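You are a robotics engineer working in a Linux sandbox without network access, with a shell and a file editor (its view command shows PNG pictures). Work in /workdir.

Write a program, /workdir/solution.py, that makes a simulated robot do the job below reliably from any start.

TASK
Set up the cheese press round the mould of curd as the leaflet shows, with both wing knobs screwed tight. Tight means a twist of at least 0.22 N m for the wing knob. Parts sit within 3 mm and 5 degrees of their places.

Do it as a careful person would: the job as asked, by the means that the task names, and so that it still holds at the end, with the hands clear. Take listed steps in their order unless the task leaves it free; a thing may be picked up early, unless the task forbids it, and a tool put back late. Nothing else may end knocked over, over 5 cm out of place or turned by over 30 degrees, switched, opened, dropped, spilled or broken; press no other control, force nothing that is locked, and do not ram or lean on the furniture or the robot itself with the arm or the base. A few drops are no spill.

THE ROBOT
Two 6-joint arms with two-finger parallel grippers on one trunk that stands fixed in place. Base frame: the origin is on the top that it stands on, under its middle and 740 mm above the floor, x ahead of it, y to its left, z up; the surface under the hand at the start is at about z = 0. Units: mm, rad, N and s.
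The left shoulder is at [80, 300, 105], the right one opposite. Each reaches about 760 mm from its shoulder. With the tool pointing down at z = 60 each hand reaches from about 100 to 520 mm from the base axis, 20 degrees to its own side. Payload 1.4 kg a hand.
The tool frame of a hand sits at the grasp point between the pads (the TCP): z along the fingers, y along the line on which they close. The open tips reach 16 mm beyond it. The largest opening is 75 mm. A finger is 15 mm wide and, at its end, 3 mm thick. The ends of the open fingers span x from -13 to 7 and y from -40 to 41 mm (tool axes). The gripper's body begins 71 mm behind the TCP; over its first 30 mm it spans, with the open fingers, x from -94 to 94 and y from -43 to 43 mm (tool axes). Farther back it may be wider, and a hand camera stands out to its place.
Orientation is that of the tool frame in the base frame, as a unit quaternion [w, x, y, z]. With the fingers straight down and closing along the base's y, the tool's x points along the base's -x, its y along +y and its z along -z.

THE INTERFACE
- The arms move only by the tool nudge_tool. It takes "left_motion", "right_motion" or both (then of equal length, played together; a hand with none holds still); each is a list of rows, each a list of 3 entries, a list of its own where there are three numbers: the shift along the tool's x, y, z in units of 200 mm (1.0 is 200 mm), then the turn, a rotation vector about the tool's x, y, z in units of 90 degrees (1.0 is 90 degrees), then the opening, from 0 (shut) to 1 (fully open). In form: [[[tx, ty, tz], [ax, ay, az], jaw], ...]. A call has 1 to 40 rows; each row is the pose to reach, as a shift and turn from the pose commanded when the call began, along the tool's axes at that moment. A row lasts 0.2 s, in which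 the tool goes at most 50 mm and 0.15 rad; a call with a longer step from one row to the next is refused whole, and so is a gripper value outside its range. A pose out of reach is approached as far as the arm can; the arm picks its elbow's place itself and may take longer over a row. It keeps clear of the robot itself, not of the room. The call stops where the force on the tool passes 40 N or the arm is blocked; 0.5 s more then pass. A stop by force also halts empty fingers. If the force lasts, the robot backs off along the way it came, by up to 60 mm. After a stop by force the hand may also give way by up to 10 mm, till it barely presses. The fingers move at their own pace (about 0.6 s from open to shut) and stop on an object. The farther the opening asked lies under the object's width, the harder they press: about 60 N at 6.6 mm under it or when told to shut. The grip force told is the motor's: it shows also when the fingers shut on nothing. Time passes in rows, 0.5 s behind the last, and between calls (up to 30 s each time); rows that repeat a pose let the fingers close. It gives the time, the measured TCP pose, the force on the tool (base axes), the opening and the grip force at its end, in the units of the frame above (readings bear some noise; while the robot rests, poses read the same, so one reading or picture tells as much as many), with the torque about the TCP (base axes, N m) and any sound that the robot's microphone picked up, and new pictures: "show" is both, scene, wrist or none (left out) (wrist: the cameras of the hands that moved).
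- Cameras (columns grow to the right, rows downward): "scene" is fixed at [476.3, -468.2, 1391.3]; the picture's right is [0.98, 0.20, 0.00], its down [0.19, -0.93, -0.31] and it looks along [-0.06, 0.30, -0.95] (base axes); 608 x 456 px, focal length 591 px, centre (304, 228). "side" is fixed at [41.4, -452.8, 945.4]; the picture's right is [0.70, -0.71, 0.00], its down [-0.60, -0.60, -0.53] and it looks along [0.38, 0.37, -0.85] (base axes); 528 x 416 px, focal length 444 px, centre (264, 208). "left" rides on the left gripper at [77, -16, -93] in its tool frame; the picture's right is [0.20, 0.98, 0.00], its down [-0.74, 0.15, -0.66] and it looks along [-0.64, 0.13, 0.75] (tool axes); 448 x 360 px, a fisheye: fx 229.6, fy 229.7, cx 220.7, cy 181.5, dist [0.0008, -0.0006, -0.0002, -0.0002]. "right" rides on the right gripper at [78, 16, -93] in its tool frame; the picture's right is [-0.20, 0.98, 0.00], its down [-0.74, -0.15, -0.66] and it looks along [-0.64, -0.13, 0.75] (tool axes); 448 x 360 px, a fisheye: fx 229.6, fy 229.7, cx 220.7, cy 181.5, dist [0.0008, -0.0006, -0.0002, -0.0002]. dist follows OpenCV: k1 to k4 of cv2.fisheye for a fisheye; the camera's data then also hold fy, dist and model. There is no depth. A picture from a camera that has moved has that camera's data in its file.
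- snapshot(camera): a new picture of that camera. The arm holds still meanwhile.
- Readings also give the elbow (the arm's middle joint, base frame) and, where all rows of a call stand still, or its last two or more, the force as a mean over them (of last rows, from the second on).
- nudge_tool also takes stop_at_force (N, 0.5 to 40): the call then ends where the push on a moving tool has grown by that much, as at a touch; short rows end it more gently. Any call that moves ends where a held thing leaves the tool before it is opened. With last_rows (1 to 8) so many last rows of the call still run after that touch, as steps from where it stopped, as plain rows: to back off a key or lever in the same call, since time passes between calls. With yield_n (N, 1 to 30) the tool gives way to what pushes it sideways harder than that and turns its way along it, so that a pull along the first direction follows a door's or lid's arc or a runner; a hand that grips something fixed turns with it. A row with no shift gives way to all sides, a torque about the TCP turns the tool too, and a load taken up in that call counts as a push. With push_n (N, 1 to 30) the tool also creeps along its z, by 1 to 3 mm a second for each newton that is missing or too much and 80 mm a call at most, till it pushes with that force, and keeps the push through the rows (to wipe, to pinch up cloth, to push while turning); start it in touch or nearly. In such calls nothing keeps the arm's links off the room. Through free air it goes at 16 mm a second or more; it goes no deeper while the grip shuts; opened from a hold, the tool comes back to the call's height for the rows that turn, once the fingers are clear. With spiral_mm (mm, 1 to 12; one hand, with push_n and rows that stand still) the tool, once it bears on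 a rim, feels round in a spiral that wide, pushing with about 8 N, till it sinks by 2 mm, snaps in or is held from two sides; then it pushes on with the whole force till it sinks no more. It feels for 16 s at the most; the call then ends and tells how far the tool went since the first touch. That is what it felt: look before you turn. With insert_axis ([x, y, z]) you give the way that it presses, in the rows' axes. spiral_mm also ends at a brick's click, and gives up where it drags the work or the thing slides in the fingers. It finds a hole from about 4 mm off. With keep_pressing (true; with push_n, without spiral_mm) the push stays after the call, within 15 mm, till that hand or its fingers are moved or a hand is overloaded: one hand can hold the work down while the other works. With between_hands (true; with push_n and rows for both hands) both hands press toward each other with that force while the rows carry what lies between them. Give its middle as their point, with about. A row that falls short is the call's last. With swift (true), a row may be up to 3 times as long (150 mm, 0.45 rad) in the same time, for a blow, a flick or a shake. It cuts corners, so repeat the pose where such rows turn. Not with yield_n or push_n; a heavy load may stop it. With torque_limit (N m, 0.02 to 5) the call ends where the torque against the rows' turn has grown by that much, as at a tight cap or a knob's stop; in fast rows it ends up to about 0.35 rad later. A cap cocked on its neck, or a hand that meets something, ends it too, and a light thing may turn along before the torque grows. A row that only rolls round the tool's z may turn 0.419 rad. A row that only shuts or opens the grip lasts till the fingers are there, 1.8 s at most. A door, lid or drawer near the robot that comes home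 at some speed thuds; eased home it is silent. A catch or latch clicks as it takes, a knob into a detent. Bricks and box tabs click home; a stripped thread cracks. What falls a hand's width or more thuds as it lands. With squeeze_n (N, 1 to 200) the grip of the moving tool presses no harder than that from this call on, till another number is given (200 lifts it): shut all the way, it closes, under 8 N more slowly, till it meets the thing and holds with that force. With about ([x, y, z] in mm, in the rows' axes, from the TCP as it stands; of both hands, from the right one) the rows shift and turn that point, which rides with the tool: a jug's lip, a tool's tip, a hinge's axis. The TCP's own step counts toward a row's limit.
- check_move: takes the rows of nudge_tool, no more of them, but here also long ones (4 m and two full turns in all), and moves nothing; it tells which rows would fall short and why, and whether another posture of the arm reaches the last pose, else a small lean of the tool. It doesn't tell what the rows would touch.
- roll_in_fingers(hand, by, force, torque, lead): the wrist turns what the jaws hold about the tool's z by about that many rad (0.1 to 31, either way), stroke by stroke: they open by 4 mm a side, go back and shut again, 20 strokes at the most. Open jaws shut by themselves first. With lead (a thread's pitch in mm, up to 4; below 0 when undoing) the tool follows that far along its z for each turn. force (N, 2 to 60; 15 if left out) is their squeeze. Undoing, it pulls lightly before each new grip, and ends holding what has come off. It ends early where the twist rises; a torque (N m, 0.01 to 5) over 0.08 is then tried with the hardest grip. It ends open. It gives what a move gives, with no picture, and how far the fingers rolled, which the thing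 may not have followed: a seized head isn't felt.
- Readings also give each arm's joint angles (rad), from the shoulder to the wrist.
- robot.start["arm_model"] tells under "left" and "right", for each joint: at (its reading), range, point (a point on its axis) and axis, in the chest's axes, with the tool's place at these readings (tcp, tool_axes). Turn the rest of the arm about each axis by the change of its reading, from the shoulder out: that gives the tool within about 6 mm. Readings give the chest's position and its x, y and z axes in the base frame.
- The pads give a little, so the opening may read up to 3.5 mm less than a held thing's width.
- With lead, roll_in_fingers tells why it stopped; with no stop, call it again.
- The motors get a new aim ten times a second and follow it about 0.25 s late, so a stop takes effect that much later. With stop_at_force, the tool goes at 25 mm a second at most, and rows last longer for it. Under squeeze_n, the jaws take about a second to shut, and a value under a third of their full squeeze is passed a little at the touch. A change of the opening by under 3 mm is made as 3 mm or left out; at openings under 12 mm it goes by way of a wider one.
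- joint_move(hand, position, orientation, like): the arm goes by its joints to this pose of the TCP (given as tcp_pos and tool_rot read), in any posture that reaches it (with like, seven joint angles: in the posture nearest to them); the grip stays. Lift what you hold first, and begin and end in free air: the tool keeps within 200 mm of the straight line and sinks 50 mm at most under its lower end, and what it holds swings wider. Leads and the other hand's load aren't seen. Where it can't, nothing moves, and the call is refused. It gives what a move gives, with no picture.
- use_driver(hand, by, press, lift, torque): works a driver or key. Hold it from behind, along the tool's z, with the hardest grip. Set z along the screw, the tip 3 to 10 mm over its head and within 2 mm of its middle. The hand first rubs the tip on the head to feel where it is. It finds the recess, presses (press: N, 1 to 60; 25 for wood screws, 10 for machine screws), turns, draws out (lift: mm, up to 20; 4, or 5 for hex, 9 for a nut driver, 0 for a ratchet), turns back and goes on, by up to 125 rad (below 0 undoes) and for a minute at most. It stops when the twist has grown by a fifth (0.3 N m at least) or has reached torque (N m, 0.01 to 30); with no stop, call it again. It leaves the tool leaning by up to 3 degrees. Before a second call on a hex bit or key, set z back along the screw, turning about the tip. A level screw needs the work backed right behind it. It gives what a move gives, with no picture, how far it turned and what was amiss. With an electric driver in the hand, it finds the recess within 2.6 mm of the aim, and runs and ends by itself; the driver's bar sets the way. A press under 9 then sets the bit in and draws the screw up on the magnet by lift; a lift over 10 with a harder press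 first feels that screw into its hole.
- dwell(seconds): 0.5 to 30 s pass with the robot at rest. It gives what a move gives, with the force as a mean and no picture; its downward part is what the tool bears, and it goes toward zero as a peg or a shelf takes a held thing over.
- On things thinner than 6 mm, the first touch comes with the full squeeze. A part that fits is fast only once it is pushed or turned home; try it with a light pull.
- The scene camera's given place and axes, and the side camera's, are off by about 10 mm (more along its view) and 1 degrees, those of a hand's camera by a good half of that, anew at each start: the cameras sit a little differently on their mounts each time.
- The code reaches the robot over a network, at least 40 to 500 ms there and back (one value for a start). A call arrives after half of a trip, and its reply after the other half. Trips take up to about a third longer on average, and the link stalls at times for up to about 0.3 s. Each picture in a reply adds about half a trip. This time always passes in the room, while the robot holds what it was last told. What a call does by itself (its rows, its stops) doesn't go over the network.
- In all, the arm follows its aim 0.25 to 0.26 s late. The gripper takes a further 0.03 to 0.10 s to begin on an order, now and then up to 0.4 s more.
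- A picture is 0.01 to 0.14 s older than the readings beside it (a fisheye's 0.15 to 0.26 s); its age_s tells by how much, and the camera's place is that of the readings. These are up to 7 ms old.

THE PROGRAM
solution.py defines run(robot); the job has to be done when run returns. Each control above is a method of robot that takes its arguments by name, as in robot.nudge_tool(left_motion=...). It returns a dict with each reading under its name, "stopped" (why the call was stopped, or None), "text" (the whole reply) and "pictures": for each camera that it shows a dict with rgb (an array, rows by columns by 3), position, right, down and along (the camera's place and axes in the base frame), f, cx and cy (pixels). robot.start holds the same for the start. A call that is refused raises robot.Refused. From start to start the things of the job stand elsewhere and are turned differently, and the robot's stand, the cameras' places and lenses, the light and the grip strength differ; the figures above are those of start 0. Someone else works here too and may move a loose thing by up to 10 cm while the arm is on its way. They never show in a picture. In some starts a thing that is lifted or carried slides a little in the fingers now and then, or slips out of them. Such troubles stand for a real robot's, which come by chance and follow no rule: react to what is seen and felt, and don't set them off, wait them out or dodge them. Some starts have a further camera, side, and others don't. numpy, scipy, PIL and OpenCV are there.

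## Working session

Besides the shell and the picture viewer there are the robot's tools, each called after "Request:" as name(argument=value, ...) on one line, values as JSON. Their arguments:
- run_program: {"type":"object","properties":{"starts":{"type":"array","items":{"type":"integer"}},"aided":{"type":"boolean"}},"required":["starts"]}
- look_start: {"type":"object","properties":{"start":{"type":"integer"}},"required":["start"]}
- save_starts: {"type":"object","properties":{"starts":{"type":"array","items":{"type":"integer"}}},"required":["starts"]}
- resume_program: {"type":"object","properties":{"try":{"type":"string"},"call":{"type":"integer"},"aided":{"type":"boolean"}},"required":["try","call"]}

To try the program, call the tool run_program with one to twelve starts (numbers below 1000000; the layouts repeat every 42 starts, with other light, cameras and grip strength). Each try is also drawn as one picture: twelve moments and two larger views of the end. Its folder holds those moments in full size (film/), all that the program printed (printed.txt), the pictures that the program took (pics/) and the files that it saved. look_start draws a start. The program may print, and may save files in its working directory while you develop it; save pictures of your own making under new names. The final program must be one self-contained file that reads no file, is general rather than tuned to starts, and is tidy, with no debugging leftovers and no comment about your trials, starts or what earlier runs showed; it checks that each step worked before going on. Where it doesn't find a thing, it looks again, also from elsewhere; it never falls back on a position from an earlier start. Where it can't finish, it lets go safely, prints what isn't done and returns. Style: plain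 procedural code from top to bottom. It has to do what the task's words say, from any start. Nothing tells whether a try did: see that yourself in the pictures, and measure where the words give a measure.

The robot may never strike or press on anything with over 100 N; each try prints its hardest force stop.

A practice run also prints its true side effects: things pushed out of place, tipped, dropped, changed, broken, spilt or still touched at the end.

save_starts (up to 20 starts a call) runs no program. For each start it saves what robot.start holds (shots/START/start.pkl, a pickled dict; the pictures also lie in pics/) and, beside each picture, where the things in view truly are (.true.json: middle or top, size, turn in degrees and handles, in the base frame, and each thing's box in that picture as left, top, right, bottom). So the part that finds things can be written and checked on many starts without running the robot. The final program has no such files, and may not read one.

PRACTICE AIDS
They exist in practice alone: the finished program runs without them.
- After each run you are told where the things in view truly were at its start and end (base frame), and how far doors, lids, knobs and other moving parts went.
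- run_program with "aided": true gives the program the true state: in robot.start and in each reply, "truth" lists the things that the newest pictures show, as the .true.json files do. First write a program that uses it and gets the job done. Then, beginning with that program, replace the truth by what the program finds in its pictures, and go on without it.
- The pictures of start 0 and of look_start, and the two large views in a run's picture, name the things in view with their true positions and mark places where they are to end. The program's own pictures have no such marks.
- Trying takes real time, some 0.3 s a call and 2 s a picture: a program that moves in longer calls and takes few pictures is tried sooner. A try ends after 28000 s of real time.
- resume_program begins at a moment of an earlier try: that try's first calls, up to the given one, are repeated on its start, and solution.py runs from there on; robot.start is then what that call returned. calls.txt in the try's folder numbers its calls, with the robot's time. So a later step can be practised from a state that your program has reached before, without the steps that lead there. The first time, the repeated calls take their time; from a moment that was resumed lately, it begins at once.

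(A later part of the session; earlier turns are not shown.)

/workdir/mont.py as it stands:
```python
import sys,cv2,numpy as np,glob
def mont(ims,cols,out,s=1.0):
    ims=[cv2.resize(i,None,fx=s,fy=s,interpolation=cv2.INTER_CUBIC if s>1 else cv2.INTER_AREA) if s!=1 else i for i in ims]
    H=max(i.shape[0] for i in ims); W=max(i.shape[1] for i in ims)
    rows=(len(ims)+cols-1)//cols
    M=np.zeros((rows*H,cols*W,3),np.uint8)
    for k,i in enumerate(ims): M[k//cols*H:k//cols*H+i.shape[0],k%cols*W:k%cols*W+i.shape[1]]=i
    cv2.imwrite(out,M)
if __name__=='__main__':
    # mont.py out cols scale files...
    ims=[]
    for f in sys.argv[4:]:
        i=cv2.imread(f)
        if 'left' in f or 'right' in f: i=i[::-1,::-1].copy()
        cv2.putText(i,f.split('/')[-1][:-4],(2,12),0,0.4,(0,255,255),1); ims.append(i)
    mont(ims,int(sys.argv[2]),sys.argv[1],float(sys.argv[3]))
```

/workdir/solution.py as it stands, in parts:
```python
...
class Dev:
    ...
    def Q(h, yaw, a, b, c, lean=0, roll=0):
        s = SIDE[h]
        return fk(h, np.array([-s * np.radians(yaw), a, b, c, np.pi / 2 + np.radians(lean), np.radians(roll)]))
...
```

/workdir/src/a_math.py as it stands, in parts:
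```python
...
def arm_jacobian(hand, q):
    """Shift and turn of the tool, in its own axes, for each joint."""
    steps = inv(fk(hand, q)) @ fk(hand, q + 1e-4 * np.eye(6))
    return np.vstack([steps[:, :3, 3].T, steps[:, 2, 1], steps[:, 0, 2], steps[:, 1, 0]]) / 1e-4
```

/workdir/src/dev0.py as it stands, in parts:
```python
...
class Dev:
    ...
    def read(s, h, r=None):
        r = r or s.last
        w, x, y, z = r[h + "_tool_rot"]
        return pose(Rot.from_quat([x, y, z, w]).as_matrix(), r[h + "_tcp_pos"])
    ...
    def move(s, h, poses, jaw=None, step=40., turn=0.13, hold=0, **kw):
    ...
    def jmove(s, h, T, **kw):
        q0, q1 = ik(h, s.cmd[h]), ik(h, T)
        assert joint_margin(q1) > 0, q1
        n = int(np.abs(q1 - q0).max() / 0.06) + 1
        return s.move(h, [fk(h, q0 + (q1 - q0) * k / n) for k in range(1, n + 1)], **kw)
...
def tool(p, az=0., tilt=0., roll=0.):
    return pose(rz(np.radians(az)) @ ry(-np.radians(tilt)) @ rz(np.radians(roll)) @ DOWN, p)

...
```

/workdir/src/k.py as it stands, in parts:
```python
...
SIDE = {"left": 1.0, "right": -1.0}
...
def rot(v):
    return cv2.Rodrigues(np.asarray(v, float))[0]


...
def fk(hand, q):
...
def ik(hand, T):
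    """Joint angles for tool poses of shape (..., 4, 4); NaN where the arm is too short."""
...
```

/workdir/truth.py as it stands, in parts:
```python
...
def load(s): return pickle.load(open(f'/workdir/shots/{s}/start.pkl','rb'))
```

View /workdir/v/a.png

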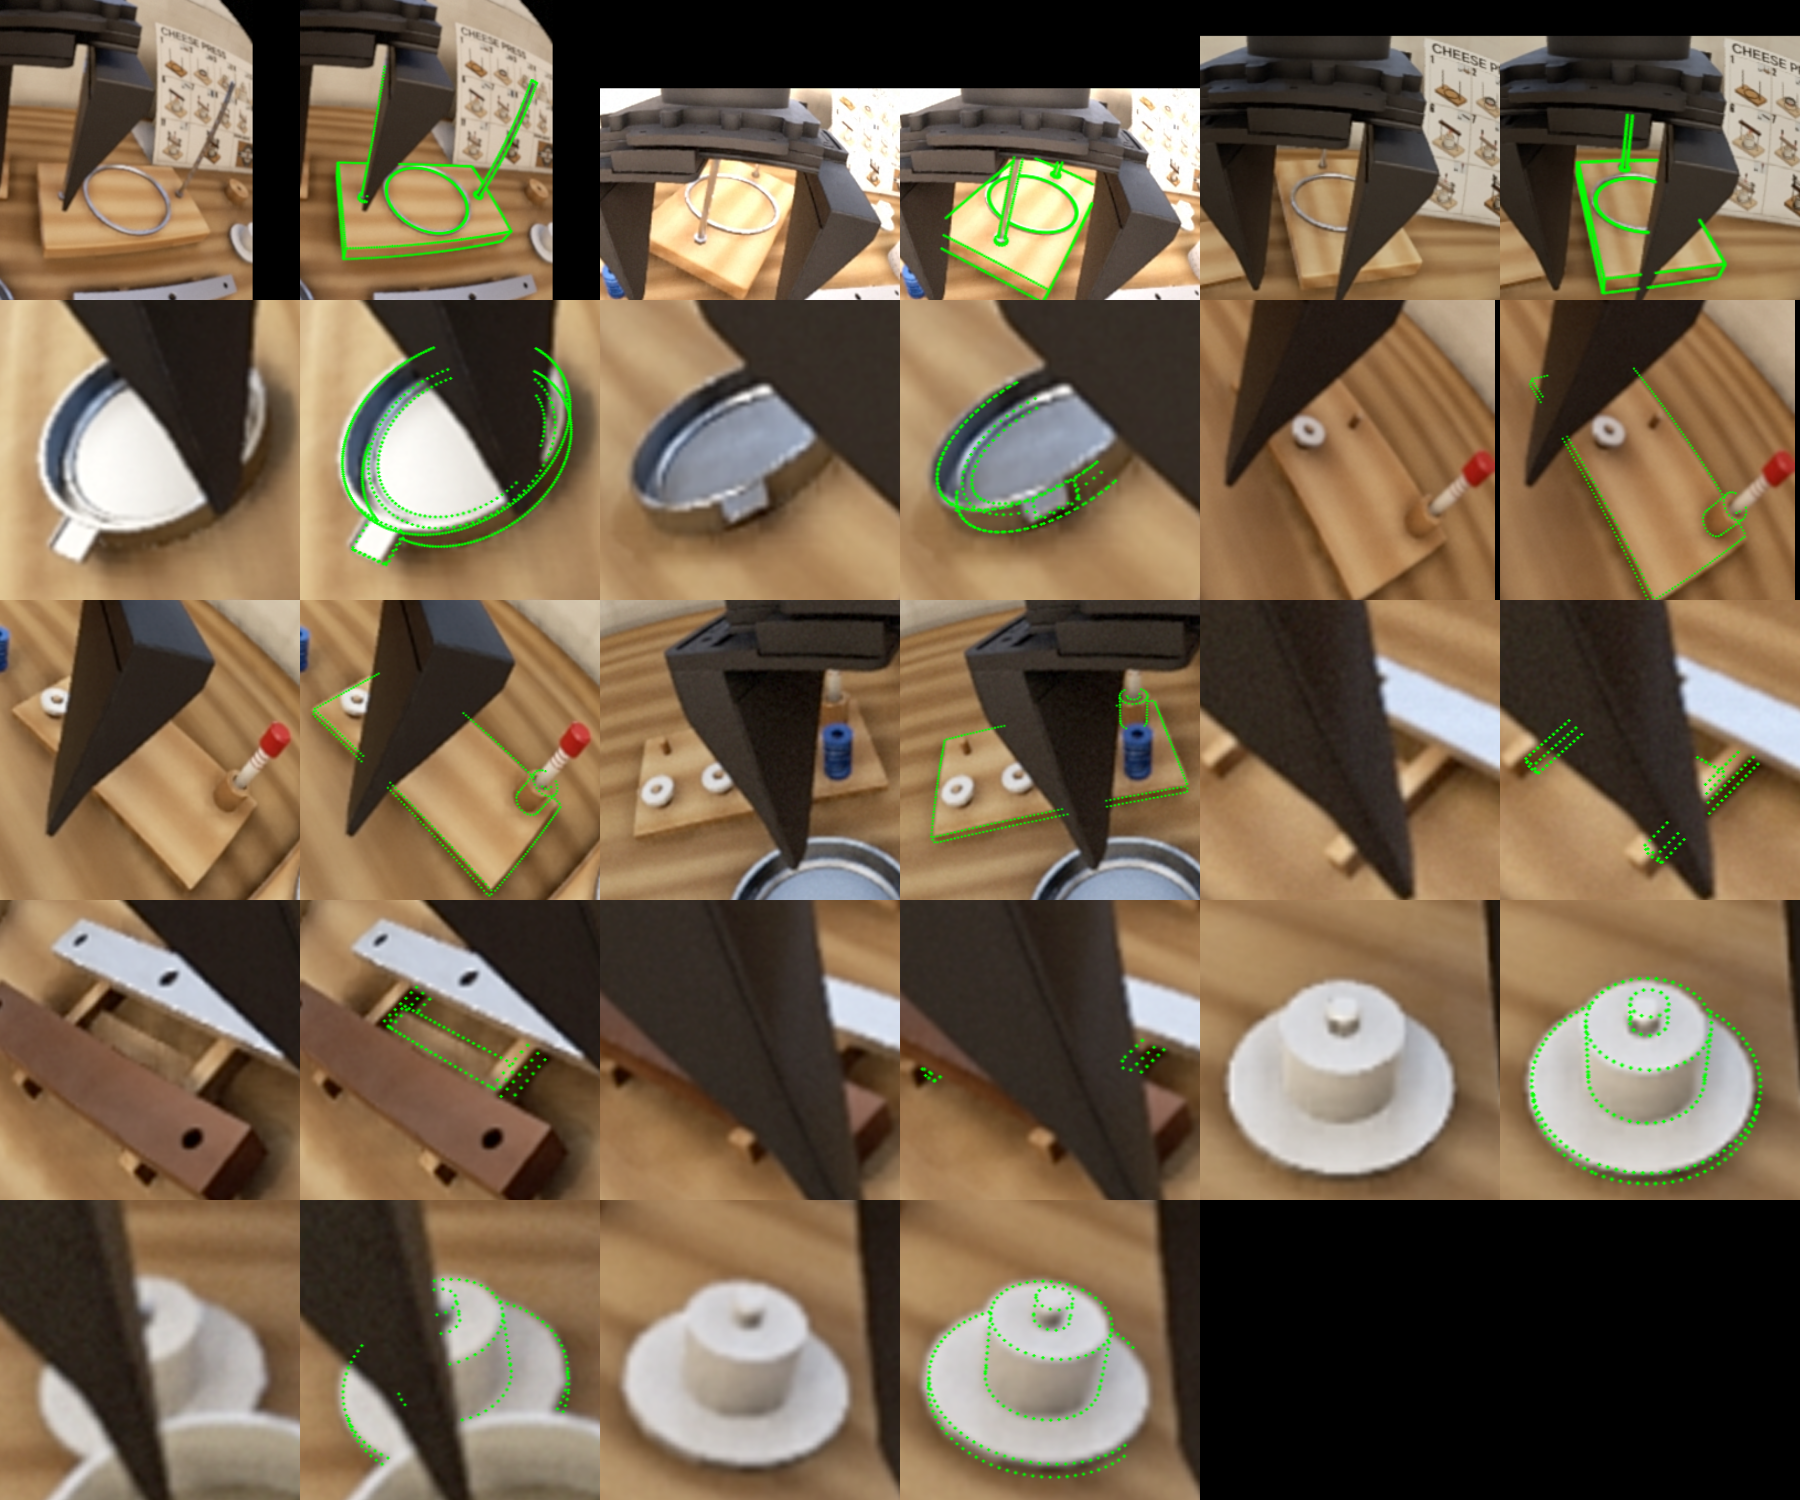

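```bash
cd /workdir && cat > t3.py <<'EOF'
from dev import *
for run in sorted(glob.glob('runs/009_start*')):
    L=pickle.load(open(run+'/pics.pkl','rb'))
    for h in SIDE:
        X=[];Y=[]
        for p in L:
            if p['cam']!=h: continue
            r=p['reading']; q=np.delete(r[h+'_joint angles'],2); T=fk(h,q); J=arm_jacobian(h,q); R=T[:3,:3]
            tau=J[:3].T@(R.T@np.array(r[h+'_contact_force']))/1000+J[3:].T@(R.T@np.array(r[h+'_torque']))
            X.append(ik(h,p['cmd'][h])-q); Y.append(tau)
        X=np.array(X);Y=np.array(Y); o=[]
        for j in range(6):
            A=np.c_[X[:,j],np.ones(len(X))]; c=np.linalg.lstsq(A,Y[:,j],rcond=None)[0]; o.append(f"{c[0]:6.1f} {c[1]:5.2f} ({np.std(A@c-Y[:,j]):.2f}|{np.abs(X[:,j]).mean()/DEG:.2f})")
        print(run[-2:],h[0],' '.join(o))
print(L[5]['reading']['text'][:1500])
EOF
OMP_NUM_THREADS=1 python3 t3.py; cat src/e2.py src/e3.py
```

```text
t0 l  -15.7  0.07 (0.15|0.52)   16.5  0.18 (0.26|0.63)  -30.8  0.17 (0.24|0.87)  -12.7  0.06 (0.27|0.74)   -0.7  0.02 (0.10|0.87)   -2.6  0.00 (0.02|0.92)
t0 r  -13.8 -0.01 (0.10|0.53)    8.7  0.03 (0.24|0.76)  -32.1  0.04 (0.27|0.91)  -11.3  0.22 (0.34|0.84)   -0.3  0.03 (0.09|0.71)   -3.6 -0.02 (0.04|0.77)
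t1 l  -46.1  0.23 (0.33|0.53)   -5.8 -0.01 (0.34|0.74)  -40.3 -0.08 (0.20|0.87)   -8.3  0.07 (0.33|1.50)  -10.6  0.03 (0.17|0.99)   -1.9  0.00 (0.04|0.67)
t1 r  -20.9  0.11 (0.17|0.43)    7.6  0.05 (0.28|0.58)  -40.7  0.11 (0.26|0.90)  -12.2  0.06 (0.41|0.86)    1.5 -0.01 (0.12|0.59)   -3.9  0.02 (0.04|0.81)
t2 l  -18.5  0.05 (0.14|0.36)    6.4  0.05 (0.16|0.60)  -33.2  0.01 (0.15|0.86)  -13.5  0.11 (0.34|0.78)    0.7  0.00 (0.10|0.88)   -3.8  0.01 (0.04|0.87)
t2 r  -16.3 -0.03 (0.18|0.35)    6.2  0.03 (0.17|0.63)  -33.6  0.03 (0.20|0.81)   -5.6  0.08 (0.35|0.87)    4.3  0.02 (0.09|0.67)   -1.5 -0.01 (0.04|0.80)
t4 l  -15.7 -0.08 (0.13|0.35)    3.9  0.00 (0.30|0.71)  -33.2  0.06 (0.24|0.86)   -9.7  0.06 (0.33|0.83)    1.1  0.05 (0.12|0.71)   -4.1 -0.01 (0.04|0.80)
t4 r  -17.1  0.07 (0.13|0.36)    3.3 -0.00 (0.27|0.80)  -31.8 -0.12 (0.28|0.91)   -7.2  0.11 (0.38|0.73)   -1.6 -0.01 (0.09|0.51)   -2.6  0.00 (0.05|1.01)
t5 l  -21.2  0.02 (0.16|0.44)    7.7  0.09 (0.28|0.62)  -36.7  0.03 (0.19|0.82)  -10.8  0.08 (0.31|0.81)    4.8  0.01 (0.07|0.61)   -2.4  0.00 (0.04|0.80)
t5 r  -19.5  0.01 (0.21|0.47)    5.7  0.04 (0.21|0.69)  -32.6 -0.03 (0.18|0.81)  -11.6  0.09 (0.31|0.78)    0.5  0.01 (0.12|0.85)   -3.8  0.00 (0.05|0.79)
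t6 l  -17.9  0.08 (0.14|0.34)    6.8  0.00 (0.20|0.66)  -31.7  0.02 (0.24|0.77)   -9.3  0.08 (0.31|0.89)    3.8 -0.03 (0.06|0.55)   -1.2  0.02 (0.03|0.83)
t6 r  -19.8  0.03 (0.14|0.44)    3.7  0.02 (0.20|0.63)  -35.8 -0.01 (0.18|0.81)  -12.2  0.07 (0.33|0.75)   -0.5  0.01 (0.11|0.83)   -3.7  0.02 (0.05|0.73)
taken
def run(robot):
    d = Dev(robot)
    things = {}
    for t in robot.start["truth"]: things.setdefault(t["name"], []).append(np.array(t["centre"]))
    def go(h, T, tag):
        if T is None: print("no pose", tag); return
        A = d.cmd[h].copy(); A[2, 3] = max(A[2, 3], 150)
        B = T.copy(); B[2, 3] = max(B[2, 3], 150)
        if joint_margin(ik(h, A)) > 0: d.move(h, A)
        if joint_margin(ik(h, B)) > 0: d.jmove(h, B)
        d.move(h, T); d.snap(h, tag); print(len(d.pics), tag, T[:3, 3], d.err(h)[0])
    def look(h, p, dist, el, tag, daz=0, below=20, zmin=45):
        az = np.degrees(np.arctan2(p[1] - 300 * SIDE[h], p[0] - 60)) + daz
        go(h, view_pose(h, p, dist, az, el, below, zmin), tag)
    # right hand
    h = "right"
    k = things["wing knob"][0]; k = min(things["wing knob"], key=lambda p: np.linalg.norm(p - [403, -303, 0]))
    look(h, k, 110, 85, "knob"); look(h, k, 110, 60, "knob", -40); look(h, k, 110, 55, "knob", 50); 
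    look(h, things["follower disc"][0], 150, 60, "follower"); look(h, things["follower disc"][0], 130, 80, "follower"); 
    look(h, things["follower disc"][0], 190, 35, "follower", -30, 10)
    go(h, tool([300, -200, 160], 30, 10), "")
    look(h, things["curd mould"][0], 190, 70, "mould", 0, 20, 120)
    go(h, tool([330, -250, 160], 10, 10), "")
    h = "left"
    look(h, things["whey dish"][0], 170, 80, "dish"); look(h, things["whey dish"][0], 170, 55, "dish", -30)
    look(h, things["nylon washer"][0], 120, 70, "washer", 0, 25, 70)
    look(h, things["gauge pin"][0], 150, 45, "pin", 0, 20, 120)
    look(h, things["gauge pin"][0], 140, 70, "pin", 0, 20, 130)
    go(h, tool([330, 330, 160], 10, 10), "")
    look(h, things["metal cross bar"][0] - [30, 0, 0], 200, 75, "bars", 30)
    look(h, things["metal cross bar"][0] - [30, 0, 0], 220, 50, "bars", 0)
    go(h, tool([330, 250, 200], -10, 20), "base")
    go(h, tool([400, 230, 290], -10, 35), "base")
    go(h, tool([480, 200, 290], -10, 45), "base")
    go(h, tool([300, 250, 230], -10, 25), "base")
    # gripper seen by the other hand
    d.jmove("left", tool([330, 60, 200], -45, 20))
    go("right", tool([250, -70, 230], 55, 45), "gripper")
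    d.jmove("left", tool([330, 60, 200], -45, 20, 90)); d.snap("right", "gripper")
    d.jmove("left", tool([330, 60, 200], -45, 20, -90)); d.snap("right", "gripper")
    d.jmove("left", tool([330, 60, 200], -45, 20, 45), jaw=0.0); d.snap("right", "gripper"); d.snap("left", "shut")
    d.snap("scene"); d.snap("side")
    d.save()
def run(robot):
    d = Dev(robot); h = "right"
    t0 = time.time()
    log = []
    def rec(tag):
        r = d.last
        log.append((tag, ik(h, d.cmd[h]), d.q(h), np.r_[r[h + "_contact_force"], r[h + "_torque"]], d.read(h), d.cmd[h].copy(), r["clock"]))
    for T in [tool([400, -250, 200], 10, 30), tool([520, 0, 260], 30, 55)]:
        d.move(h, tool([380, -250, 250], 10, 35))
        d.jmove(h, T); rec("go")
        q0 = ik(h, T)
        for a in list(np.arange(0.4, 4.1, 0.4)) + list(np.arange(3.6, -4.1, -0.4)) + list(np.arange(-3.6, 4.1, 0.4)):
            d.move(h, fk(h, q0 + np.radians(a) * np.array([.4, 1, -1, 1, 1, 1]))); rec("stair")
        d.last = robot.dwell(seconds=5); rec("dwell")
    d.jmove(h, tool([380, -250, 250], 10, 35))
    T = tool([300, -330, 80], 0, 0); d.jmove(h, T); rec("go")
    r = d.move(h, tool([300, -330, 0], 0, 0), jaw=0.0, stop_at_force=6); rec("touch"); print(r["text"])
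    r = robot.dwell(seconds=1); d.last = r; rec("dwell"); print(r["text"])
    print(robot.check_move(right_motion=[[[0,0,-1.5],[0,0,0],0.0]])["text"])
    r = robot.nudge_tool(right_motion=[[[0,0,-0.2],[0,0,0],0.0]]); d.last = r; rec("up40")
    r = robot.joint_move(hand=h, position=[300, -330, 80], orientation=[0, 0, 1, 0]); d.last = r; d.cmd[h] = tool([300, -330, 80]); rec("jm"); print(r["text"])
    r = robot.joint_move(hand=h, position=[300, -330, 80], orientation=[0, 0, 1, 0]); d.last = r; rec("jm2")
    for k in range(3):
        d.move(h, tool([340, -300, 120], 20, 0)); rec("a")
        d.move(h, tool([300, -330, 80], 0, 0)); rec("b")
        d.move(h, tool([260, -360, 50], -20, 0)); rec("c")
        d.move(h, tool([300, -330, 80], 0, 0)); rec("b")
    pickle.dump(log, open("log.pkl", "wb"))
    print("real", time.time() - t0)
```

```bash
cd /workdir && cat > t3.py <<'EOF'
from dev import *
L=pickle.load(open('runs/007_start4/log.pkl','rb'))
q0=L[0][1]
for tag,c,q,f,M,C,t in L[:34]: print(tag,round(t,1),(c-q0)/DEG,(q-q0)/DEG,(c-q)/DEG,f[:3])
r=pickle.load(open('runs/009_start4/pics.pkl','rb'))[5]['reading']
print({k:v for k,v in r.items() if k not in('truth','text')})
EOF
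OMP_NUM_THREADS=1 python3 t3.py
```

```text
go 3.0 [0. 0. 0. 0. 0. 0.] [ 0.19 -0.64 -0.2   1.18  0.04  1.06] [-0.19  0.64  0.2  -1.18 -0.04 -1.06] [-0.1  0.7  0. ]
stair 3.8 [ 0.16  0.4  -0.4   0.4   0.4   0.4 ] [ 0.19 -0.64 -0.09  0.72  0.04  1.06] [-0.03  1.04 -0.31 -0.32  0.36 -0.66] [-1.6 -0.1 -0.2]
stair 4.7 [ 0.32  0.8  -0.8   0.8   0.8   0.8 ] [ 0.19 -0.01 -0.09  0.72  0.26  1.06] [ 0.13  0.81 -0.71  0.08  0.54 -0.26] [-1.  -0.1 -0.9]
stair 5.6 [ 0.48  1.2  -1.2   1.2   1.2   1.2 ] [ 0.3   0.16 -0.09  0.72  0.67  1.11] [ 0.18  1.04 -1.11  0.48  0.53  0.09] [-0.5 -0.9 -1.1]
stair 6.5 [ 0.64  1.6  -1.6   1.6   1.6   1.6 ] [ 0.3   0.96 -0.49  0.72  1.07  1.11] [ 0.34  0.64 -1.11  0.88  0.53  0.49] [-2.4 -0.8 -2.8]
stair 7.3 [ 0.8  2.  -2.   2.   2.   2. ] [ 0.3   0.96 -0.49  0.89  1.12  1.11] [ 0.5   1.04 -1.51  1.11  0.88  0.89] [-1.6 -1.  -1.7]
stair 8.2 [ 0.96  2.4  -2.4   2.4   2.4   2.4 ] [ 0.59  1.36 -1.01  1.29  1.75  1.46] [ 0.37  1.04 -1.39  1.11  0.65  0.94] [-1.9 -0.7 -2.3]
stair 9.1 [ 1.12  2.8  -2.8   2.8   2.8   2.8 ] [ 0.7   1.59 -1.01  1.41  2.04  1.8 ] [ 0.42  1.21 -1.79  1.39  0.76  1.  ] [-1.9  0.  -2.9]
stair 10.0 [ 1.28  3.2  -3.2   3.2   3.2   3.2 ] [ 0.88  2.56 -2.09  2.1   2.56  2.55] [ 0.4   0.64 -1.11  1.1   0.64  0.65] [-2.1 -0.7 -2. ]
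stair 10.9 [ 1.44  3.6  -3.6   3.6   3.6   3.6 ] [ 0.88  2.79 -2.38  2.61  2.73  2.83] [ 0.56  0.81 -1.22  0.99  0.87  0.77] [-2.2 -0.5 -2.7]
stair 11.9 [ 1.6  4.  -4.   4.   4.   4. ] [ 1.28  3.19 -2.78  3.01  3.42  3.35] [ 0.32  0.81 -1.22  0.99  0.58  0.65] [-1.9 -0.9 -1.7]
stair 12.8 [ 1.44  3.6  -3.6   3.6   3.6   3.6 ] [ 1.28  3.19 -2.78  3.01  3.42  3.35] [ 0.16  0.41 -0.82  0.59  0.18  0.25] [-0.1  0.2 -0.6]
stair 13.7 [ 1.28  3.2  -3.2   3.2   3.2   3.2 ] [ 1.28  3.19 -2.9   3.01  3.36  3.35] [ 0.    0.01 -0.3   0.19 -0.16 -0.15] [-0.1 -0.1 -0.6]
stair 14.6 [ 1.12  2.8  -2.8   2.8   2.8   2.8 ] [ 1.16  3.19 -2.9   3.01  3.24  3.23] [-0.04 -0.39  0.1  -0.21 -0.44 -0.43] [1.3 0.  0.1]
stair 15.5 [ 0.96  2.4  -2.4   2.4   2.4   2.4 ] [ 0.99  3.19 -2.9   3.01  2.96  3.12] [-0.03 -0.79  0.5  -0.61 -0.56 -0.72] [1.2 1.4 0.7]
stair 16.4 [ 0.8  2.  -2.   2.   2.   2. ] [ 1.11  3.08 -2.9   3.01  2.73  3.  ] [-0.31 -1.08  0.9  -1.01 -0.73 -1.  ] [1.4 0.4 1.7]
stair 17.3 [ 0.64  1.6  -1.6   1.6   1.6   1.6 ] [ 0.99  2.45 -2.27  2.61  2.44  2.55] [-0.35 -0.85  0.67 -1.01 -0.84 -0.95] [2.  0.8 1.6]
stair 18.2 [ 0.48  1.2  -1.2   1.2   1.2   1.2 ] [ 0.99  2.39 -1.98  2.21  2.04  2.32] [-0.51 -1.19  0.78 -1.01 -0.84 -1.12] [2.3 0.9 0.8]
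stair 19.1 [ 0.32  0.8  -0.8   0.8   0.8   0.8 ] [ 0.88  1.88 -1.46  1.7   1.75  2.03] [-0.56 -1.08  0.66 -0.9  -0.95 -1.23] [2.5 0.3 1.9]
stair 19.9 [ 0.16  0.4  -0.4   0.4   0.4   0.4 ] [ 0.76  1.36 -0.89  1.29  1.35  1.63] [-0.6  -0.96  0.49 -0.89 -0.95 -1.23] [1.6 1.4 1.7]
stair 20.8 [-0.  0. -0. -0. -0.  0.] [ 0.59  1.25 -0.78  1.01  0.84  1.23] [-0.59 -1.25  0.78 -1.01 -0.84 -1.23] [1.8 0.6 1.3]
stair 21.7 [-0.16 -0.4   0.4  -0.4  -0.4  -0.4 ] [ 0.36  0.67 -0.38  0.49  0.44  0.71] [-0.52 -1.07  0.78 -0.89 -0.84 -1.11] [1.8 0.2 1. ]
stair 22.6 [-0.32 -0.8   0.8  -0.8  -0.8  -0.8 ] [0.19 0.16 0.14 0.09 0.15 0.31] [-0.51 -0.96  0.66 -0.89 -0.95 -1.11] [1.7 0.1 1.4]
stair 23.5 [-0.48 -1.2   1.2  -1.2  -1.2  -1.2 ] [-0.04  0.16  0.2  -0.08 -0.48  0.02] [-0.44 -1.36  1.   -1.12 -0.72 -1.22] [2.3 2.  1.4]
stair 24.3 [-0.64 -1.6   1.6  -1.6  -1.6  -1.6 ] [-0.1  -0.42  0.71 -0.6  -0.77 -0.49] [-0.54 -1.18  0.89 -1.   -0.83 -1.11] [1.9 0.7 2. ]
stair 25.2 [-0.8 -2.   2.  -2.  -2.  -2. ] [-0.33 -0.93  1.29 -1.23 -1.05 -0.89] [-0.47 -1.07  0.71 -0.77 -0.95 -1.11] [1.7 1.2 1.7]
stair 26.1 [-0.96 -2.4   2.4  -2.4  -2.4  -2.4 ] [-0.44 -1.45  1.69 -1.57 -1.45 -1.18] [-0.52 -0.95  0.71 -0.83 -0.95 -1.22] [2.2 0.6 2.1]
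stair 26.9 [-1.12 -2.8   2.8  -2.8  -2.8  -2.8 ] [-0.5  -1.91  2.43 -2.2  -1.86 -1.58] [-0.62 -0.89  0.37 -0.6  -0.94 -1.22] [1.9 1.1 1.4]
stair 27.9 [-1.28 -3.2   3.2  -3.2  -3.2  -3.2 ] [-0.84 -2.13  2.49 -2.49 -2.37 -2.15] [-0.44 -1.07  0.71 -0.71 -0.83 -1.05] [1.  0.4 2.5]
stair 28.7 [-1.44 -3.6   3.6  -3.6  -3.6  -3.6 ] [-1.13 -2.94  3.41 -3.12 -2.77 -2.55] [-0.31 -0.66  0.19 -0.48 -0.83 -1.05] [1.1 0.8 1.5]
stair 29.6 [-1.6 -4.   4.  -4.  -4.  -4. ] [-1.13 -2.94  3.41 -3.29 -2.94 -2.95] [-0.47 -1.06  0.59 -0.71 -1.06 -1.05] [1.8 1.  0.8]
stair 30.5 [-1.44 -3.6   3.6  -3.6  -3.6  -3.6 ] [-1.13 -2.94  3.41 -3.29 -2.94 -3.07] [-0.31 -0.66  0.19 -0.31 -0.66 -0.53] [1.8 0.6 0.8]
stair 31.4 [-1.28 -3.2   3.2  -3.2  -3.2  -3.2 ] [-1.13 -2.94  3.52 -3.29 -2.94 -2.95] [-0.15 -0.26 -0.32  0.09 -0.26 -0.25] [ 0.6  0.5 -0.1]
stair 32.3 [-1.12 -2.8   2.8  -2.8  -2.8  -2.8 ] [-0.9  -2.94  3.52 -3.29 -2.89 -2.9 ] [-0.22  0.14 -0.72  0.49  0.09  0.1 ] [ 0.8 -0.1 -0.6]
{'stopped': None, 'clock': 32.0, 'left_tcp_pos': [205.7, 153.6, 160.2], 'left_tool_rot': [0.018, 0.384, 0.923, -0.012], 'left_contact_force': [0.8, -0.8, 0.1], 'left_torque': [-0.03, -0.01, -0.03], 'left_finger_gap': 74.9, 'left_grip_force': 0.0, 'left_joint angles': [0.782, -0.115, 0.0, 1.787, 1.426, 1.562, -0.007], 'left_elbow': [53.0, 307.1, 367.2], 'right_tcp_pos': [31.1, -472.3, 219.0], 'right_tool_rot': [0.171, 0.736, 0.624, -0.2], 'right_contact_force': [0.1, -0.9, 2.4], 'right_torque': [0.05, 0.02, 0.0], 'right_finger_gap': 74.9, 'right_grip_force': 0.0, 'right_joint angles': [-1.744, -0.597, 0.0, 1.89, 1.316, 1.564, -0.007], 'right_elbow': [82.0, -173.9, 323.0], "left joints allow a turn about the tool's z of": [2.269, -2.094], 'chest position': [0.0, -0.0, 105.0], 'chest axes': [[1.0, 0.0, 0.0], [0.0, 1.0,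 0.0], [0.0, 0.0, 1.0]], 'taken': ''}
```

```bash
cd /workdir && cat > src/e6.py <<'EOF'
def run(robot):
    d = Dev(robot); h = "right"; rng = np.random.default_rng(int(abs(robot.start["left_tcp_pos"][2]) * 10))
    DB = np.radians([0.42, 0.9, 0.9, 0.9, 0.75, 0.9]); log = []
    def qm(): return ik(h, d.read(h))
    def go(qs): d.move(h, [fk(h, q) for q in qs], step=49, turn=0.149)
    def rec(tag, qt): log.append((tag, qt, ik(h, d.cmd[h]), qm(), d.read(h)[:3, 3] - fk(h, qt)[:3, 3]))
    d.move(h, tool([380, -290, 250], 0, 35), jaw=0.0)
    for T0 in [tool([380, -300, 300], 0, 40), tool([400, -420, 330], -20, 60, 20)]:
        d.jmove(h, T0)
        def new():
            T = T0.copy(); T[:3, 3] += rng.normal(size=3) * 4; T[:3, :3] = T[:3, :3] @ rot(rng.normal(size=3) * 0.01); return ik(h, T)
        for k in range(5):
            qt = new(); go([qt]); rec("plain", qt)
            for n, rep, a0, a1, tag in [(10, 1, 2.5, 0.7, "d1"), (8, 2, 2.0, 0.7, "d2"), (20, 1, 2.0, 0.5, "d3")]:
                qt = new(); s = np.array([1, 1, -1, 1, 1, 1]) * rng.choice([-1, 1])
                go([qt + s * DB * a * (-1) ** i for i, a in enumerate(np.linspace(a0, a1, n)) for _ in range(rep)] + [qt]); rec(tag, qt)
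            qt = new()
            for it in range(3):
                e = qt - qm(); c0 = ik(h, d.cmd[h]); c = np.where(np.abs(e) > np.radians(0.12), qt + DB * np.sign(e), qm())
                go([c0 + (c - c0) * t for t in (0.5, 1)]); rec("ff%d" % it, qt)
            qt = new(); s = np.array([1, -1, -1, -1, 1, 1]); c = qt + s * DB
            for it in range(3):
                go([c - s * DB * 3.6] * 2 + [c - s * DB * 1.6, c - s * DB * 0.6, c - s * DB * 0.15, c]); rec("re%d" % it, qt); c = c + 0.8 * (qt - qm())
    pickle.dump(log, open("log.pkl", "wb"))
    for tag in sorted({l[0] for l in log}):
        E = np.array([l[4] for l in log if l[0] == tag]); Q = np.degrees([l[3] - l[1] for l in log if l[0] == tag])
        print(tag, "rms", np.sqrt((E ** 2).mean(0)), "q mean", Q.mean(0), "sd", Q.std(0))
EOF
cat src/k.py src/dev0.py src/e6.py > solution.py
```

```text
(no output)
```

Request:
run_program(starts=[4,2])

```text
start 4: the program ran to its end; ended at 229 s after 103 calls; force stops 0; side effects: none; picture: runs/010_start4/film.png
truly, at the start (base frame, mm): cheese press base middle [549.0, 174.0, 112.0], turned 176.0 degrees; whey dish middle [269.0, 391.0, 11.0], turned -16.0 degrees; curd mould middle [108.0, -139.0, 36.0], turned 45.0 degrees; follower disc middle [377.0, -104.0, 23.0], turned 28.0 degrees; pusher block middle [441.0, 33.0, 13.0], turned 0.0 degrees; wooden pressing bar middle [248.0, 87.0, 24.0], turned -83.0 degrees; gauge pin middle [456.0, 354.0, 53.0], turned -90.0 degrees; press spring middle [395.0, 363.0, 29.0], turned -23.0 degrees; press spring middle [520.0, 436.0, 19.0], turned 107.0 degrees; metal cross bar middle [313.0, 94.0, 19.0], turned -83.0 degrees; nylon washer middle [399.0, 503.0, 23.0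], turned -90.0 degrees; nylon washer middle [399.0, 453.0, 23.0], turned -90.0 degrees; wing knob middle [127.0, 30.0, 10.0], turned 57.0 degrees; wing knob middle [403.0, -303.0, 10.0], turned 147.0 degrees; leaflet middle [638.0, -222.0, 133.0], turned -84.0 degrees; peg board middle [427.0, 429.0, 18.0], turned -90.0 degrees
truly, at the end (base frame, mm): cheese press base middle [549.0, 174.0, 112.0], turned 176.0 degrees; whey dish middle [269.0, 391.0, 11.0], turned -16.0 degrees; curd mould middle [108.0, -139.0, 36.0], turned 45.0 degrees; follower disc middle [377.0, -104.0, 23.0], turned 28.0 degrees; pusher block middle [441.0, 33.0, 13.0], turned 0.0 degrees; wooden pressing bar middle [248.0, 87.0, 24.0], turned -83.0 degrees; gauge pin middle [456.0, 354.0, 53.0], turned -90.0 degrees; press spring middle [395.0, 363.0, 29.0], turned -23.0 degrees; press spring middle [520.0, 436.0, 19.0], turned 107.0 degrees; metal cross bar middle [313.0, 94.0, 19.0], turned -83.0 degrees; nylon washer middle [399.0, 503.0, 23.0], turned -90.0 degrees; nylon washer middle [399.0, 453.0, 23.0], turned -90.0 degrees; wing knob middle [127.0, 30.0, 10.0], turned 57.0 degrees; wing knob middle [403.0, -303.0, 10.0], turned 147.0 degrees; peg board middle [427.0, 429.0, 18.0], turned -90.0 degrees; leaflet middle [638.0, -222.0, 133.0], turned -84.0 degrees
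d1 rms [0.95 0.8  2.44] q mean [ 0.04  0.12  0.23 -0.01  0.17  0.2 ] sd [0.21 0.14 0.22 0.41 0.25 0.21]
d2 rms [0.4  0.51 2.15] q mean [ 0.1   0.03  0.31 -0.02  0.16  0.07] sd [0.12 0.07 0.1  0.08 0.14 0.15]
d3 rms [1.01 0.52 1.97] q mean [ 0.07  0.    0.34 -0.21  0.09  0.04] sd [0.16 0.16 0.27 0.39 0.24 0.27]
ff0 rms [1.25 0.73 2.24] q mean [ 0.06 -0.09  0.27  0.08  0.03  0.15] sd [0.13 0.2  0.31 0.28 0.16 0.14]
ff1 rms [0.59 0.97 2.17] q mean [-0.02  0.01  0.2   0.   -0.02  0.05] sd [0.14 0.15 0.24 0.17 0.17 0.13]
ff2 rms [0.53 0.67 2.03] q mean [ 0.01 -0.01  0.22 -0.04  0.05  0.06] sd [0.09 0.11 0.33 0.22 0.17 0.1 ]
plain rms [1.67 2.01 2.17] q mean [ 0.07  0.37 -0.25  0.31  0.26  0.19] sd [0.35 0.61 0.98 1.09 0.59 0.74]
re0 rms [1.11 0.6  1.26] q mean [ 0.08 -0.12  0.15  0.14  0.15  0.16] sd [0.16 0.14 0.24 0.14 0.2  0.14]
re1 rms [0.7  0.81 1.21] q mean [-0.08  0.02  0.03  0.09 -0.05 -0.05] sd [0.21 0.18 0.31 0.22 0.23 0.17]
re2 rms [0.73 0.44 1.69] q mean [ 0.03  0.03 -0.08  0.09 -0.01  0.04] sd [0.09 0.21 0.35 0.19 0.14 0.14]

start 2: the program ran to its end; ended at 219 s after 103 calls; force stops 0; side effects: none; picture: runs/010_start2/film.png
truly, at the start (base frame, mm): cheese press base middle [528.0, -15.0, 112.0], turned 11.0 degrees; whey dish middle [239.0, 218.0, 11.0], turned -21.0 degrees; curd mould middle [146.0, -417.0, 36.0], turned -36.0 degrees; follower disc middle [367.0, -292.0, 23.0], turned -177.0 degrees; pusher block middle [301.0, -450.0, 13.0], turned -124.0 degrees; wooden pressing bar middle [228.0, -83.0, 24.0], turned -86.0 degrees; gauge pin middle [458.0, 167.0, 53.0], turned -89.0 degrees; press spring middle [524.0, 159.0, 19.0], turned 156.0 degrees; press spring middle [440.0, 216.0, 29.0], turned -176.0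 degrees; metal cross bar middle [294.0, -78.0, 19.0], turned -86.0 degrees; nylon washer middle [400.0, 316.0, 23.0], turned -89.0 degrees; nylon washer middle [401.0, 266.0, 23.0], turned -89.0 degrees; wing knob middle [421.0, -431.0, 10.0], turned 112.0 degrees; wing knob middle [157.0, -234.0, 10.0], turned 35.0 degrees; peg board middle [429.0, 241.0, 18.0], turned -89.0 degrees; leaflet middle [644.0, -411.0, 133.0], turned -89.0 degrees
truly, at the end (base frame, mm): cheese press base middle [528.0, -15.0, 112.0], turned 11.0 degrees; whey dish middle [239.0, 218.0, 11.0], turned -21.0 degrees; curd mould middle [146.0, -417.0, 36.0], turned -36.0 degrees; follower disc middle [367.0, -292.0, 23.0], turned -177.0 degrees; pusher block middle [301.0, -450.0, 13.0], turned -124.0 degrees; wooden pressing bar middle [228.0, -83.0, 24.0], turned -86.0 degrees; gauge pin middle [458.0, 167.0, 53.0], turned -89.0 degrees; press spring middle [524.0, 159.0, 19.0], turned 156.0 degrees; press spring middle [440.0, 216.0, 29.0], turned -176.0 degrees; metal cross bar middle [294.0, -78.0, 19.0], turned -86.0 degrees; nylon washer middle [400.0, 316.0, 23.0], turned -89.0 degrees; nylon washer middle [401.0, 266.0, 23.0], turned -89.0 degrees; wing knob middle [421.0, -431.0, 10.0], turned 112.0 degrees; wing knob middle [157.0, -234.0, 10.0], turned 35.0 degrees; peg board middle [429.0, 241.0, 18.0], turned -89.0 degrees; leaflet middle [644.0, -411.0, 133.0], turned -89.0 degrees
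d1 rms [1.5  0.55 2.5 ] q mean [-0.02  0.22  0.05  0.24 -0.04 -0.06] sd [0.13 0.24 0.34 0.57 0.19 0.17]
d2 rms [0.76 0.45 2.  ] q mean [-0.02  0.22  0.09  0.08 -0.01 -0.09] sd [0.09 0.15 0.19 0.11 0.13 0.13]
d3 rms [1.65 0.71 2.26] q mean [-0.05  0.26 -0.01  0.19 -0.1  -0.09] sd [0.19 0.16 0.24 0.45 0.24 0.17]
ff0 rms [1.39 0.63 1.76] q mean [-0.06  0.19 -0.06  0.17 -0.11 -0.07] sd [0.14 0.1  0.35 0.52 0.32 0.14]
ff1 rms [0.83 0.52 1.44] q mean [-0.05  0.15 -0.03  0.19 -0.08 -0.04] sd [0.11 0.15 0.19 0.16 0.17 0.14]
ff2 rms [0.71 0.43 1.91] q mean [-0.04  0.14 -0.01  0.19 -0.08 -0.01] sd [0.11 0.12 0.14 0.1  0.2  0.15]
plain rms [2.3  1.56 2.38] q mean [ 0.19  0.3  -0.2   0.34  0.11 -0.02] sd [0.21 0.48 0.86 1.11 0.67 0.53]
re0 rms [0.81 0.26 0.9 ] q mean [-0.03  0.22 -0.37  0.55 -0.03  0.1 ] sd [0.1  0.18 0.25 0.21 0.2  0.12]
re1 rms [0.68 0.54 1.04] q mean [ 0.02 -0.04  0.03  0.07  0.01  0.09] sd [0.15 0.16 0.33 0.26 0.2  0.09]
re2 rms [1.03 0.64 1.26] q mean [-0.02 -0.05  0.06  0.01 -0.04 -0.07] sd [0.18 0.15 0.21 0.23 0.22 0.1 ]
```

```bash
cd /workdir && cat > src/e7.py <<'EOF'
def run(robot):
    d = Dev(robot); h = "right"; log = []
    def rec(tag):
        r = d.last; f = r.get(h + "_mean force", r[h + "_contact_force"])
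        log.append((tag, ik(h, d.cmd[h]), ik(h, d.read(h)), np.r_[r[h + "_contact_force"], r[h + "_torque"]]))
        print(tag, np.degrees(log[-1][1] - log[-1][2]), d.read(h)[:3, 3], log[-1][3])
    d.move(h, tool([380, -400, 150], 0, 20), jaw=0.0)
    for tilt, roll in ((35, 0), (10, 0)):
        d.move(h, tool([330, -430, 60], -25, tilt, roll)); rec("air")
        for z in (20, 10, 0, -10, -20):
            d.move(h, tool([330, -430, z], -25, tilt, roll), step=5); rec("z%d" % z)
        for dy in (8, 16, -8, -16, 0):
            d.move(h, tool([330 + 0.42 * dy, -430 + 0.9 * dy, -20], -25, tilt, roll), step=5); rec("y%d" % dy)
        for ro in (6, -6):
            d.move(h, tool([330, -430, -20], -25, tilt, ro), step=5); rec("r%d" % ro)
    d.move(h, tool([330, -430, 60], -25, 35, 0)); d.move(h, tool([330, -430, 24], -25, 35, 0)); rec("air")
    ax = (d.cmd[h][:3, :3].T @ [0, 0, -1]).tolist()
    d.last = r = robot.nudge_tool(right_motion=[[[0, 0, 0], [0, 0, 0], 0.0]] * 10, push_n=4, insert_axis=ax); rec("push"); print(r["text"])
    d.last = r = robot.nudge_tool(right_motion=[[[0, 0, 0], [0, 0, 0], 0.0]] * 5, push_n=8, spiral_mm=4, insert_axis=ax); rec("spiral"); print(r["text"])
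    d.last = r = robot.dwell(seconds=1); rec("dwell")
    d.last = r = robot.nudge_tool(right_motion=[[(np.array(ax) * -0.2).tolist(), [0, 0, 0], 0.0]] * 2); rec("up40")
    pickle.dump(log, open("log.pkl", "wb"))
EOF
cat src/k.py src/dev0.py src/e7.py > solution.py
```

```text
(no output)
```

Request:
run_program(starts=[4])

```text
start 4: the program ran to its end; ended at 60 s after 33 calls; force stops 1, the hardest at 48 N; side effects: none; picture: runs/011_start4/film.png
truly, at the start (base frame, mm): cheese press base middle [549.0, 174.0, 112.0], turned 176.0 degrees; whey dish middle [269.0, 391.0, 11.0], turned -16.0 degrees; curd mould middle [108.0, -139.0, 36.0], turned 45.0 degrees; follower disc middle [377.0, -104.0, 23.0], turned 28.0 degrees; pusher block middle [441.0, 33.0, 13.0], turned 0.0 degrees; wooden pressing bar middle [248.0, 87.0, 24.0], turned -83.0 degrees; gauge pin middle [456.0, 354.0, 53.0], turned -90.0 degrees; press spring middle [395.0, 363.0, 29.0], turned -23.0 degrees; press spring middle [520.0, 436.0, 19.0], turned 107.0 degrees; metal cross bar middle [313.0, 94.0, 19.0], turned -83.0 degrees; nylon washer middle [399.0, 503.0, 23.0], turned -90.0 degrees; nylon washer middle [399.0, 453.0, 23.0], turned -90.0 degrees; wing knob middle [127.0, 30.0, 10.0], turned 57.0 degrees; wing knob middle [403.0, -303.0, 10.0], turned 147.0 degrees; leaflet middle [638.0, -222.0, 133.0], turned -84.0 degrees; peg board middle [427.0, 429.0, 18.0], turned -90.0 degrees
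truly, at the end (base frame, mm): cheese press base middle [549.0, 174.0, 112.0], turned 176.0 degrees; whey dish middle [269.0, 391.0, 11.0], turned -16.0 degrees; curd mould middle [108.0, -139.0, 36.0], turned 45.0 degrees; follower disc middle [377.0, -104.0, 23.0], turned 28.0 degrees; pusher block middle [441.0, 33.0, 13.0], turned 0.0 degrees; wooden pressing bar middle [248.0, 87.0, 24.0], turned -83.0 degrees; gauge pin middle [456.0, 354.0, 53.0], turned -90.0 degrees; press spring middle [395.0, 363.0, 29.0], turned -23.0 degrees; press spring middle [520.0, 436.0, 19.0], turned 107.0 degrees; metal cross bar middle [313.0, 94.0, 19.0], turned -83.0 degrees; nylon washer middle [399.0, 503.0, 23.0], turned -90.0 degrees; nylon washer middle [399.0, 453.0, 23.0], turned -90.0 degrees; wing knob middle [127.0, 30.0, 10.0], turned 57.0 degrees; wing knob middle [403.0, -303.0, 10.0], turned 147.0 degrees; peg board middle [427.0, 429.0, 18.0], turned -90.0 degrees; leaflet middle [638.0, -222.0, 133.0], turned -84.0 degrees
 0.1   0.1   0.8  -0.01  0.02 -0.03]
r-6 [-0.99  5.47  4.84 -8.84 -0.11  2.44] [ 333.4 -428.3   25.6] [0.1  0.7  1.   0.   0.02 0.06]
air [ -0.26   4.81   6.78 -12.77   0.43  -0.26] [ 325.  -424.5   64.4] [-0.1  0.6 -0.1  0.   0.   0. ]
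push [-0.35  2.07  1.67 -2.7   0.32 -0.23] [ 333.  -428.2   38.9] [-0.5  -0.5   1.4   0.03  0.02 -0.06]
clock: 39.5
left_tcp_pos: [203.8, 517.4, 113.5]
left_tool_rot: [-0.008, -0.008, 1.0, -0.002]
left_contact_force: [-0.5, -0.1, 0.2]
left_mean force: [0.09, 0.07, -0.07]
left_torque: [0.02, -0.02, 0.01]
left_finger_gap: 74.9
left_grip_force: 0.1
left_joint angles: [-0.855, 0.073, 0.0, 1.798, 1.285, 1.58, -0.84]
left_elbow: [86.0, 330.0, 368.0]
right_tcp_pos: [333.0, -428.2, 38.9]
right_tool_rot: [0.303, 0.204, 0.929, -0.063]
right_contact_force: [-0.5, -0.5, 1.4]
right_mean force: [0.16, 0.21, 1.1]
right_torque: [0.03, 0.02, -0.06]
right_finger_gap: 0.0
right_grip_force: 0.1
right_joint angles: [-0.447, -0.206, 0.0, 2.442, 0.276, 1.555, -0.01]
right_elbow: [30.0, -285.0, 362.9]
right joints allow a turn about the tool's z of: [2.094, -2.094]
chest position: [0.0, -0.0, 105.0]
chest axes: [[1.0, 0.0, 0.0], [0.0, 1.0, 0.0], [0.0, 0.0, 1.0]]
stops so far: 1, the hardest at 48 N
spiral [-1.24  0.84 -1.49  2.32 -1.03 -0.11] [ 332.7 -427.3   23.9] [-6.    3.2   9.4   0.01  0.06  0.03]
clock: 57.6
left_tcp_pos: [203.8, 517.4, 113.5]
left_tool_rot: [-0.008, -0.008, 1.0, -0.002]
left_contact_force: [-0.1, -0.1, 0.4]
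left_mean force: [0.03, 0.04, -0.01]
left_torque: [0.0, 0.01, 0.03]
left_finger_gap: 74.9
left_grip_force: 0.0
left_joint angles: [-0.855, 0.073, 0.0, 1.798, 1.285, 1.58, -0.84]
left_elbow: [86.0, 330.0, 368.0]
right_tcp_pos: [332.7, -427.3, 23.9]
right_tool_rot: [0.306, 0.199, 0.928, -0.073]
right_contact_force: [-6.0, 3.2, 9.4]
right_mean force: [-4.35, 1.83, 8.77]
right_torque: [0.01, 0.06, 0.03]
right_finger_gap: 0.0
right_grip_force: 0.1
right_joint angles: [-0.429, -0.183, 0.0, 2.498, 0.187, 1.581, -0.01]
right_elbow: [34.0, -287.9, 364.9]
right joints allow a turn about the tool's z of: [2.094, -2.094]
the right tool went since the first touch: [-0.1, 0.3, 0.0]
chest position: [0.0, -0.0, 105.0]
chest axes: [[1.0, 0.0, 0.0001], [0.0, 1.0, -0.0001], [-0.0001, 0.0001, 1.0]]
stops so far: 1, the hardest at 48 N
dwell [-1.24  0.84 -1.49  2.32 -1.03 -0.11] [ 332.7 -427.3   23.9] [-7.    1.9   9.3   0.06  0.03  0.  ]
up40 [-1.06  3.05  3.63 -5.84 -0.52 -0.05] [ 333.4 -427.1   49.5] [ 0.5  -0.5  -0.2   0.01 -0.03 -0.01]
```

```bash
cd /workdir && head -22 runs/011_start4/printed.txt; head -14 runs/011_start4/calls.txt | cut -c1-330
```

```text
air [-0.82 -0.64  0.57 -3.83  0.77  1.6 ] [ 320.9 -419.9   54. ] [ 0.8   0.3  -0.6   0.02 -0.01  0.  ]
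z20 [-0.47  0.96  0.76 -1.51  0.41  0.41] [ 331.5 -427.    26.3] [-0.8   0.    1.    0.01  0.02  0.04]
z10 [-0.43  1.94  1.8  -3.14  0.4   0.43] [ 332.9 -428.    23.9] [-5.2   3.5  11.8   0.06  0.14  0.05]
z0 [-0.39  3.6   2.66 -5.45  0.5   0.55] [ 332.5 -427.8   22.5] [-10.7    4.7   22.2    0.12   0.18   0.07]
z-10 [-0.45  5.1   3.39 -7.8   0.41  0.4 ] [ 331.6 -427.2   19.4] [-16.4    6.8   32.1    0.18   0.25   0.03]
STOPPED stopped in row 2 (right hand): the force on the tool passed its limit at 48 N (the readings are from after the stop); the commanded pose is now the measured one
z-20 [ -0.34   7.83   4.85 -11.12   0.45   0.55] [ 333.1 -428.5   24.5] [ 0.    0.3   1.6   0.    0.05 -0.01]
y8 [  0.48   7.97   4.71 -11.03   0.21   1.71] [ 333.7 -426.5   24.5] [-2.5  -1.2   2.3   0.02  0.04  0.05]
y16 [  0.69   7.94   4.64 -10.96  -0.61   2.21] [ 335.4 -422.7   24.2] [-2.8  -2.4   2.8  -0.06  0.1   0.03]
y-8 [ -1.29   7.86   4.65 -10.82   1.16  -1.14] [ 333.4 -428.3   24.2] [-2.4   3.3   4.7   0.01  0.06 -0.04]
y-16 [ -1.21   7.86   4.73 -10.96   1.87  -1.08] [ 330.9 -434.2   24.6] [-0.7   3.4   2.2   0.05  0.02 -0.05]
y0 [  0.16   7.73   4.88 -11.07   0.94   1.51] [ 332.5 -430.4   24.3] [-4.7   0.9   7.9   0.05  0.07  0.05]
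r6 [  0.08   7.78   4.91 -11.1    0.44  -0.96] [ 332.9 -429.6   24.5] [-3.6   2.    4.4   0.03 -0.01 -0.03]
r-6 [ -0.7    7.78   4.91 -11.07  -0.65   1.96] [ 332.4 -430.9   24.5] [-1.4   0.4   2.6  -0.01  0.01  0.02]
air [-0.14  3.39  5.36 -4.2   0.13 -0.55] [ 340.1 -433.1  100.3] [-0.5   0.3  -0.8  -0.02 -0.02 -0.03]
z20 [-0.23  4.57  5.92 -8.98  0.06 -0.21] [ 330.6 -428.6   67. ] [-0.4  -0.2   1.1   0.    0.02 -0.02]
z10 [-0.16  5.    5.54 -9.03  0.07 -0.13] [ 330.3 -428.9   57.2] [-0.5   0.2   0.4   0.01  0.   -0.04]
z0 [-0.14  5.2   5.38 -9.07  0.07 -0.12] [ 331.1 -429.4   47.2] [ 0.2  -1.    1.7   0.04  0.04 -0.03]
z-10 [-0.13  5.51  5.04 -9.04  0.08 -0.11] [ 331.4 -429.6   37. ] [ 0.    0.4   1.5  -0.01  0.04 -0.06]
z-20 [-0.14  5.67  4.93 -9.2   0.05 -0.11] [ 332.  -429.9   27. ] [ 0.3  -0.2   1.3  -0.02  0.01 -0.03]
y8 [-0.02  5.66  4.81 -8.76  0.34  1.15] [ 336.1 -423.8   26.5] [0.   0.   0.5  0.   0.02 0.01]
y16 [-0.07  5.69  4.62 -8.62  0.44  1.57] [ 339.1 -416.1   25.9] [ 0.4  -1.    1.6  -0.03  0.03  0.03]
1 1.2 s nudge_tool
2 2.7 s nudge_tool
3 5.0 s nudge_tool
4 6.1 s nudge_tool
5 7.1 s nudge_tool
6 8.2 s nudge_tool
7 9.3 s nudge_tool
8 10.3 s nudge_tool
9 11.4 s nudge_tool
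10 13.1 s nudge_tool
11 14.2 s nudge_tool
12 15.7 s nudge_tool
13 16.7 s nudge_tool
14 18.0 s nudge_tool
```

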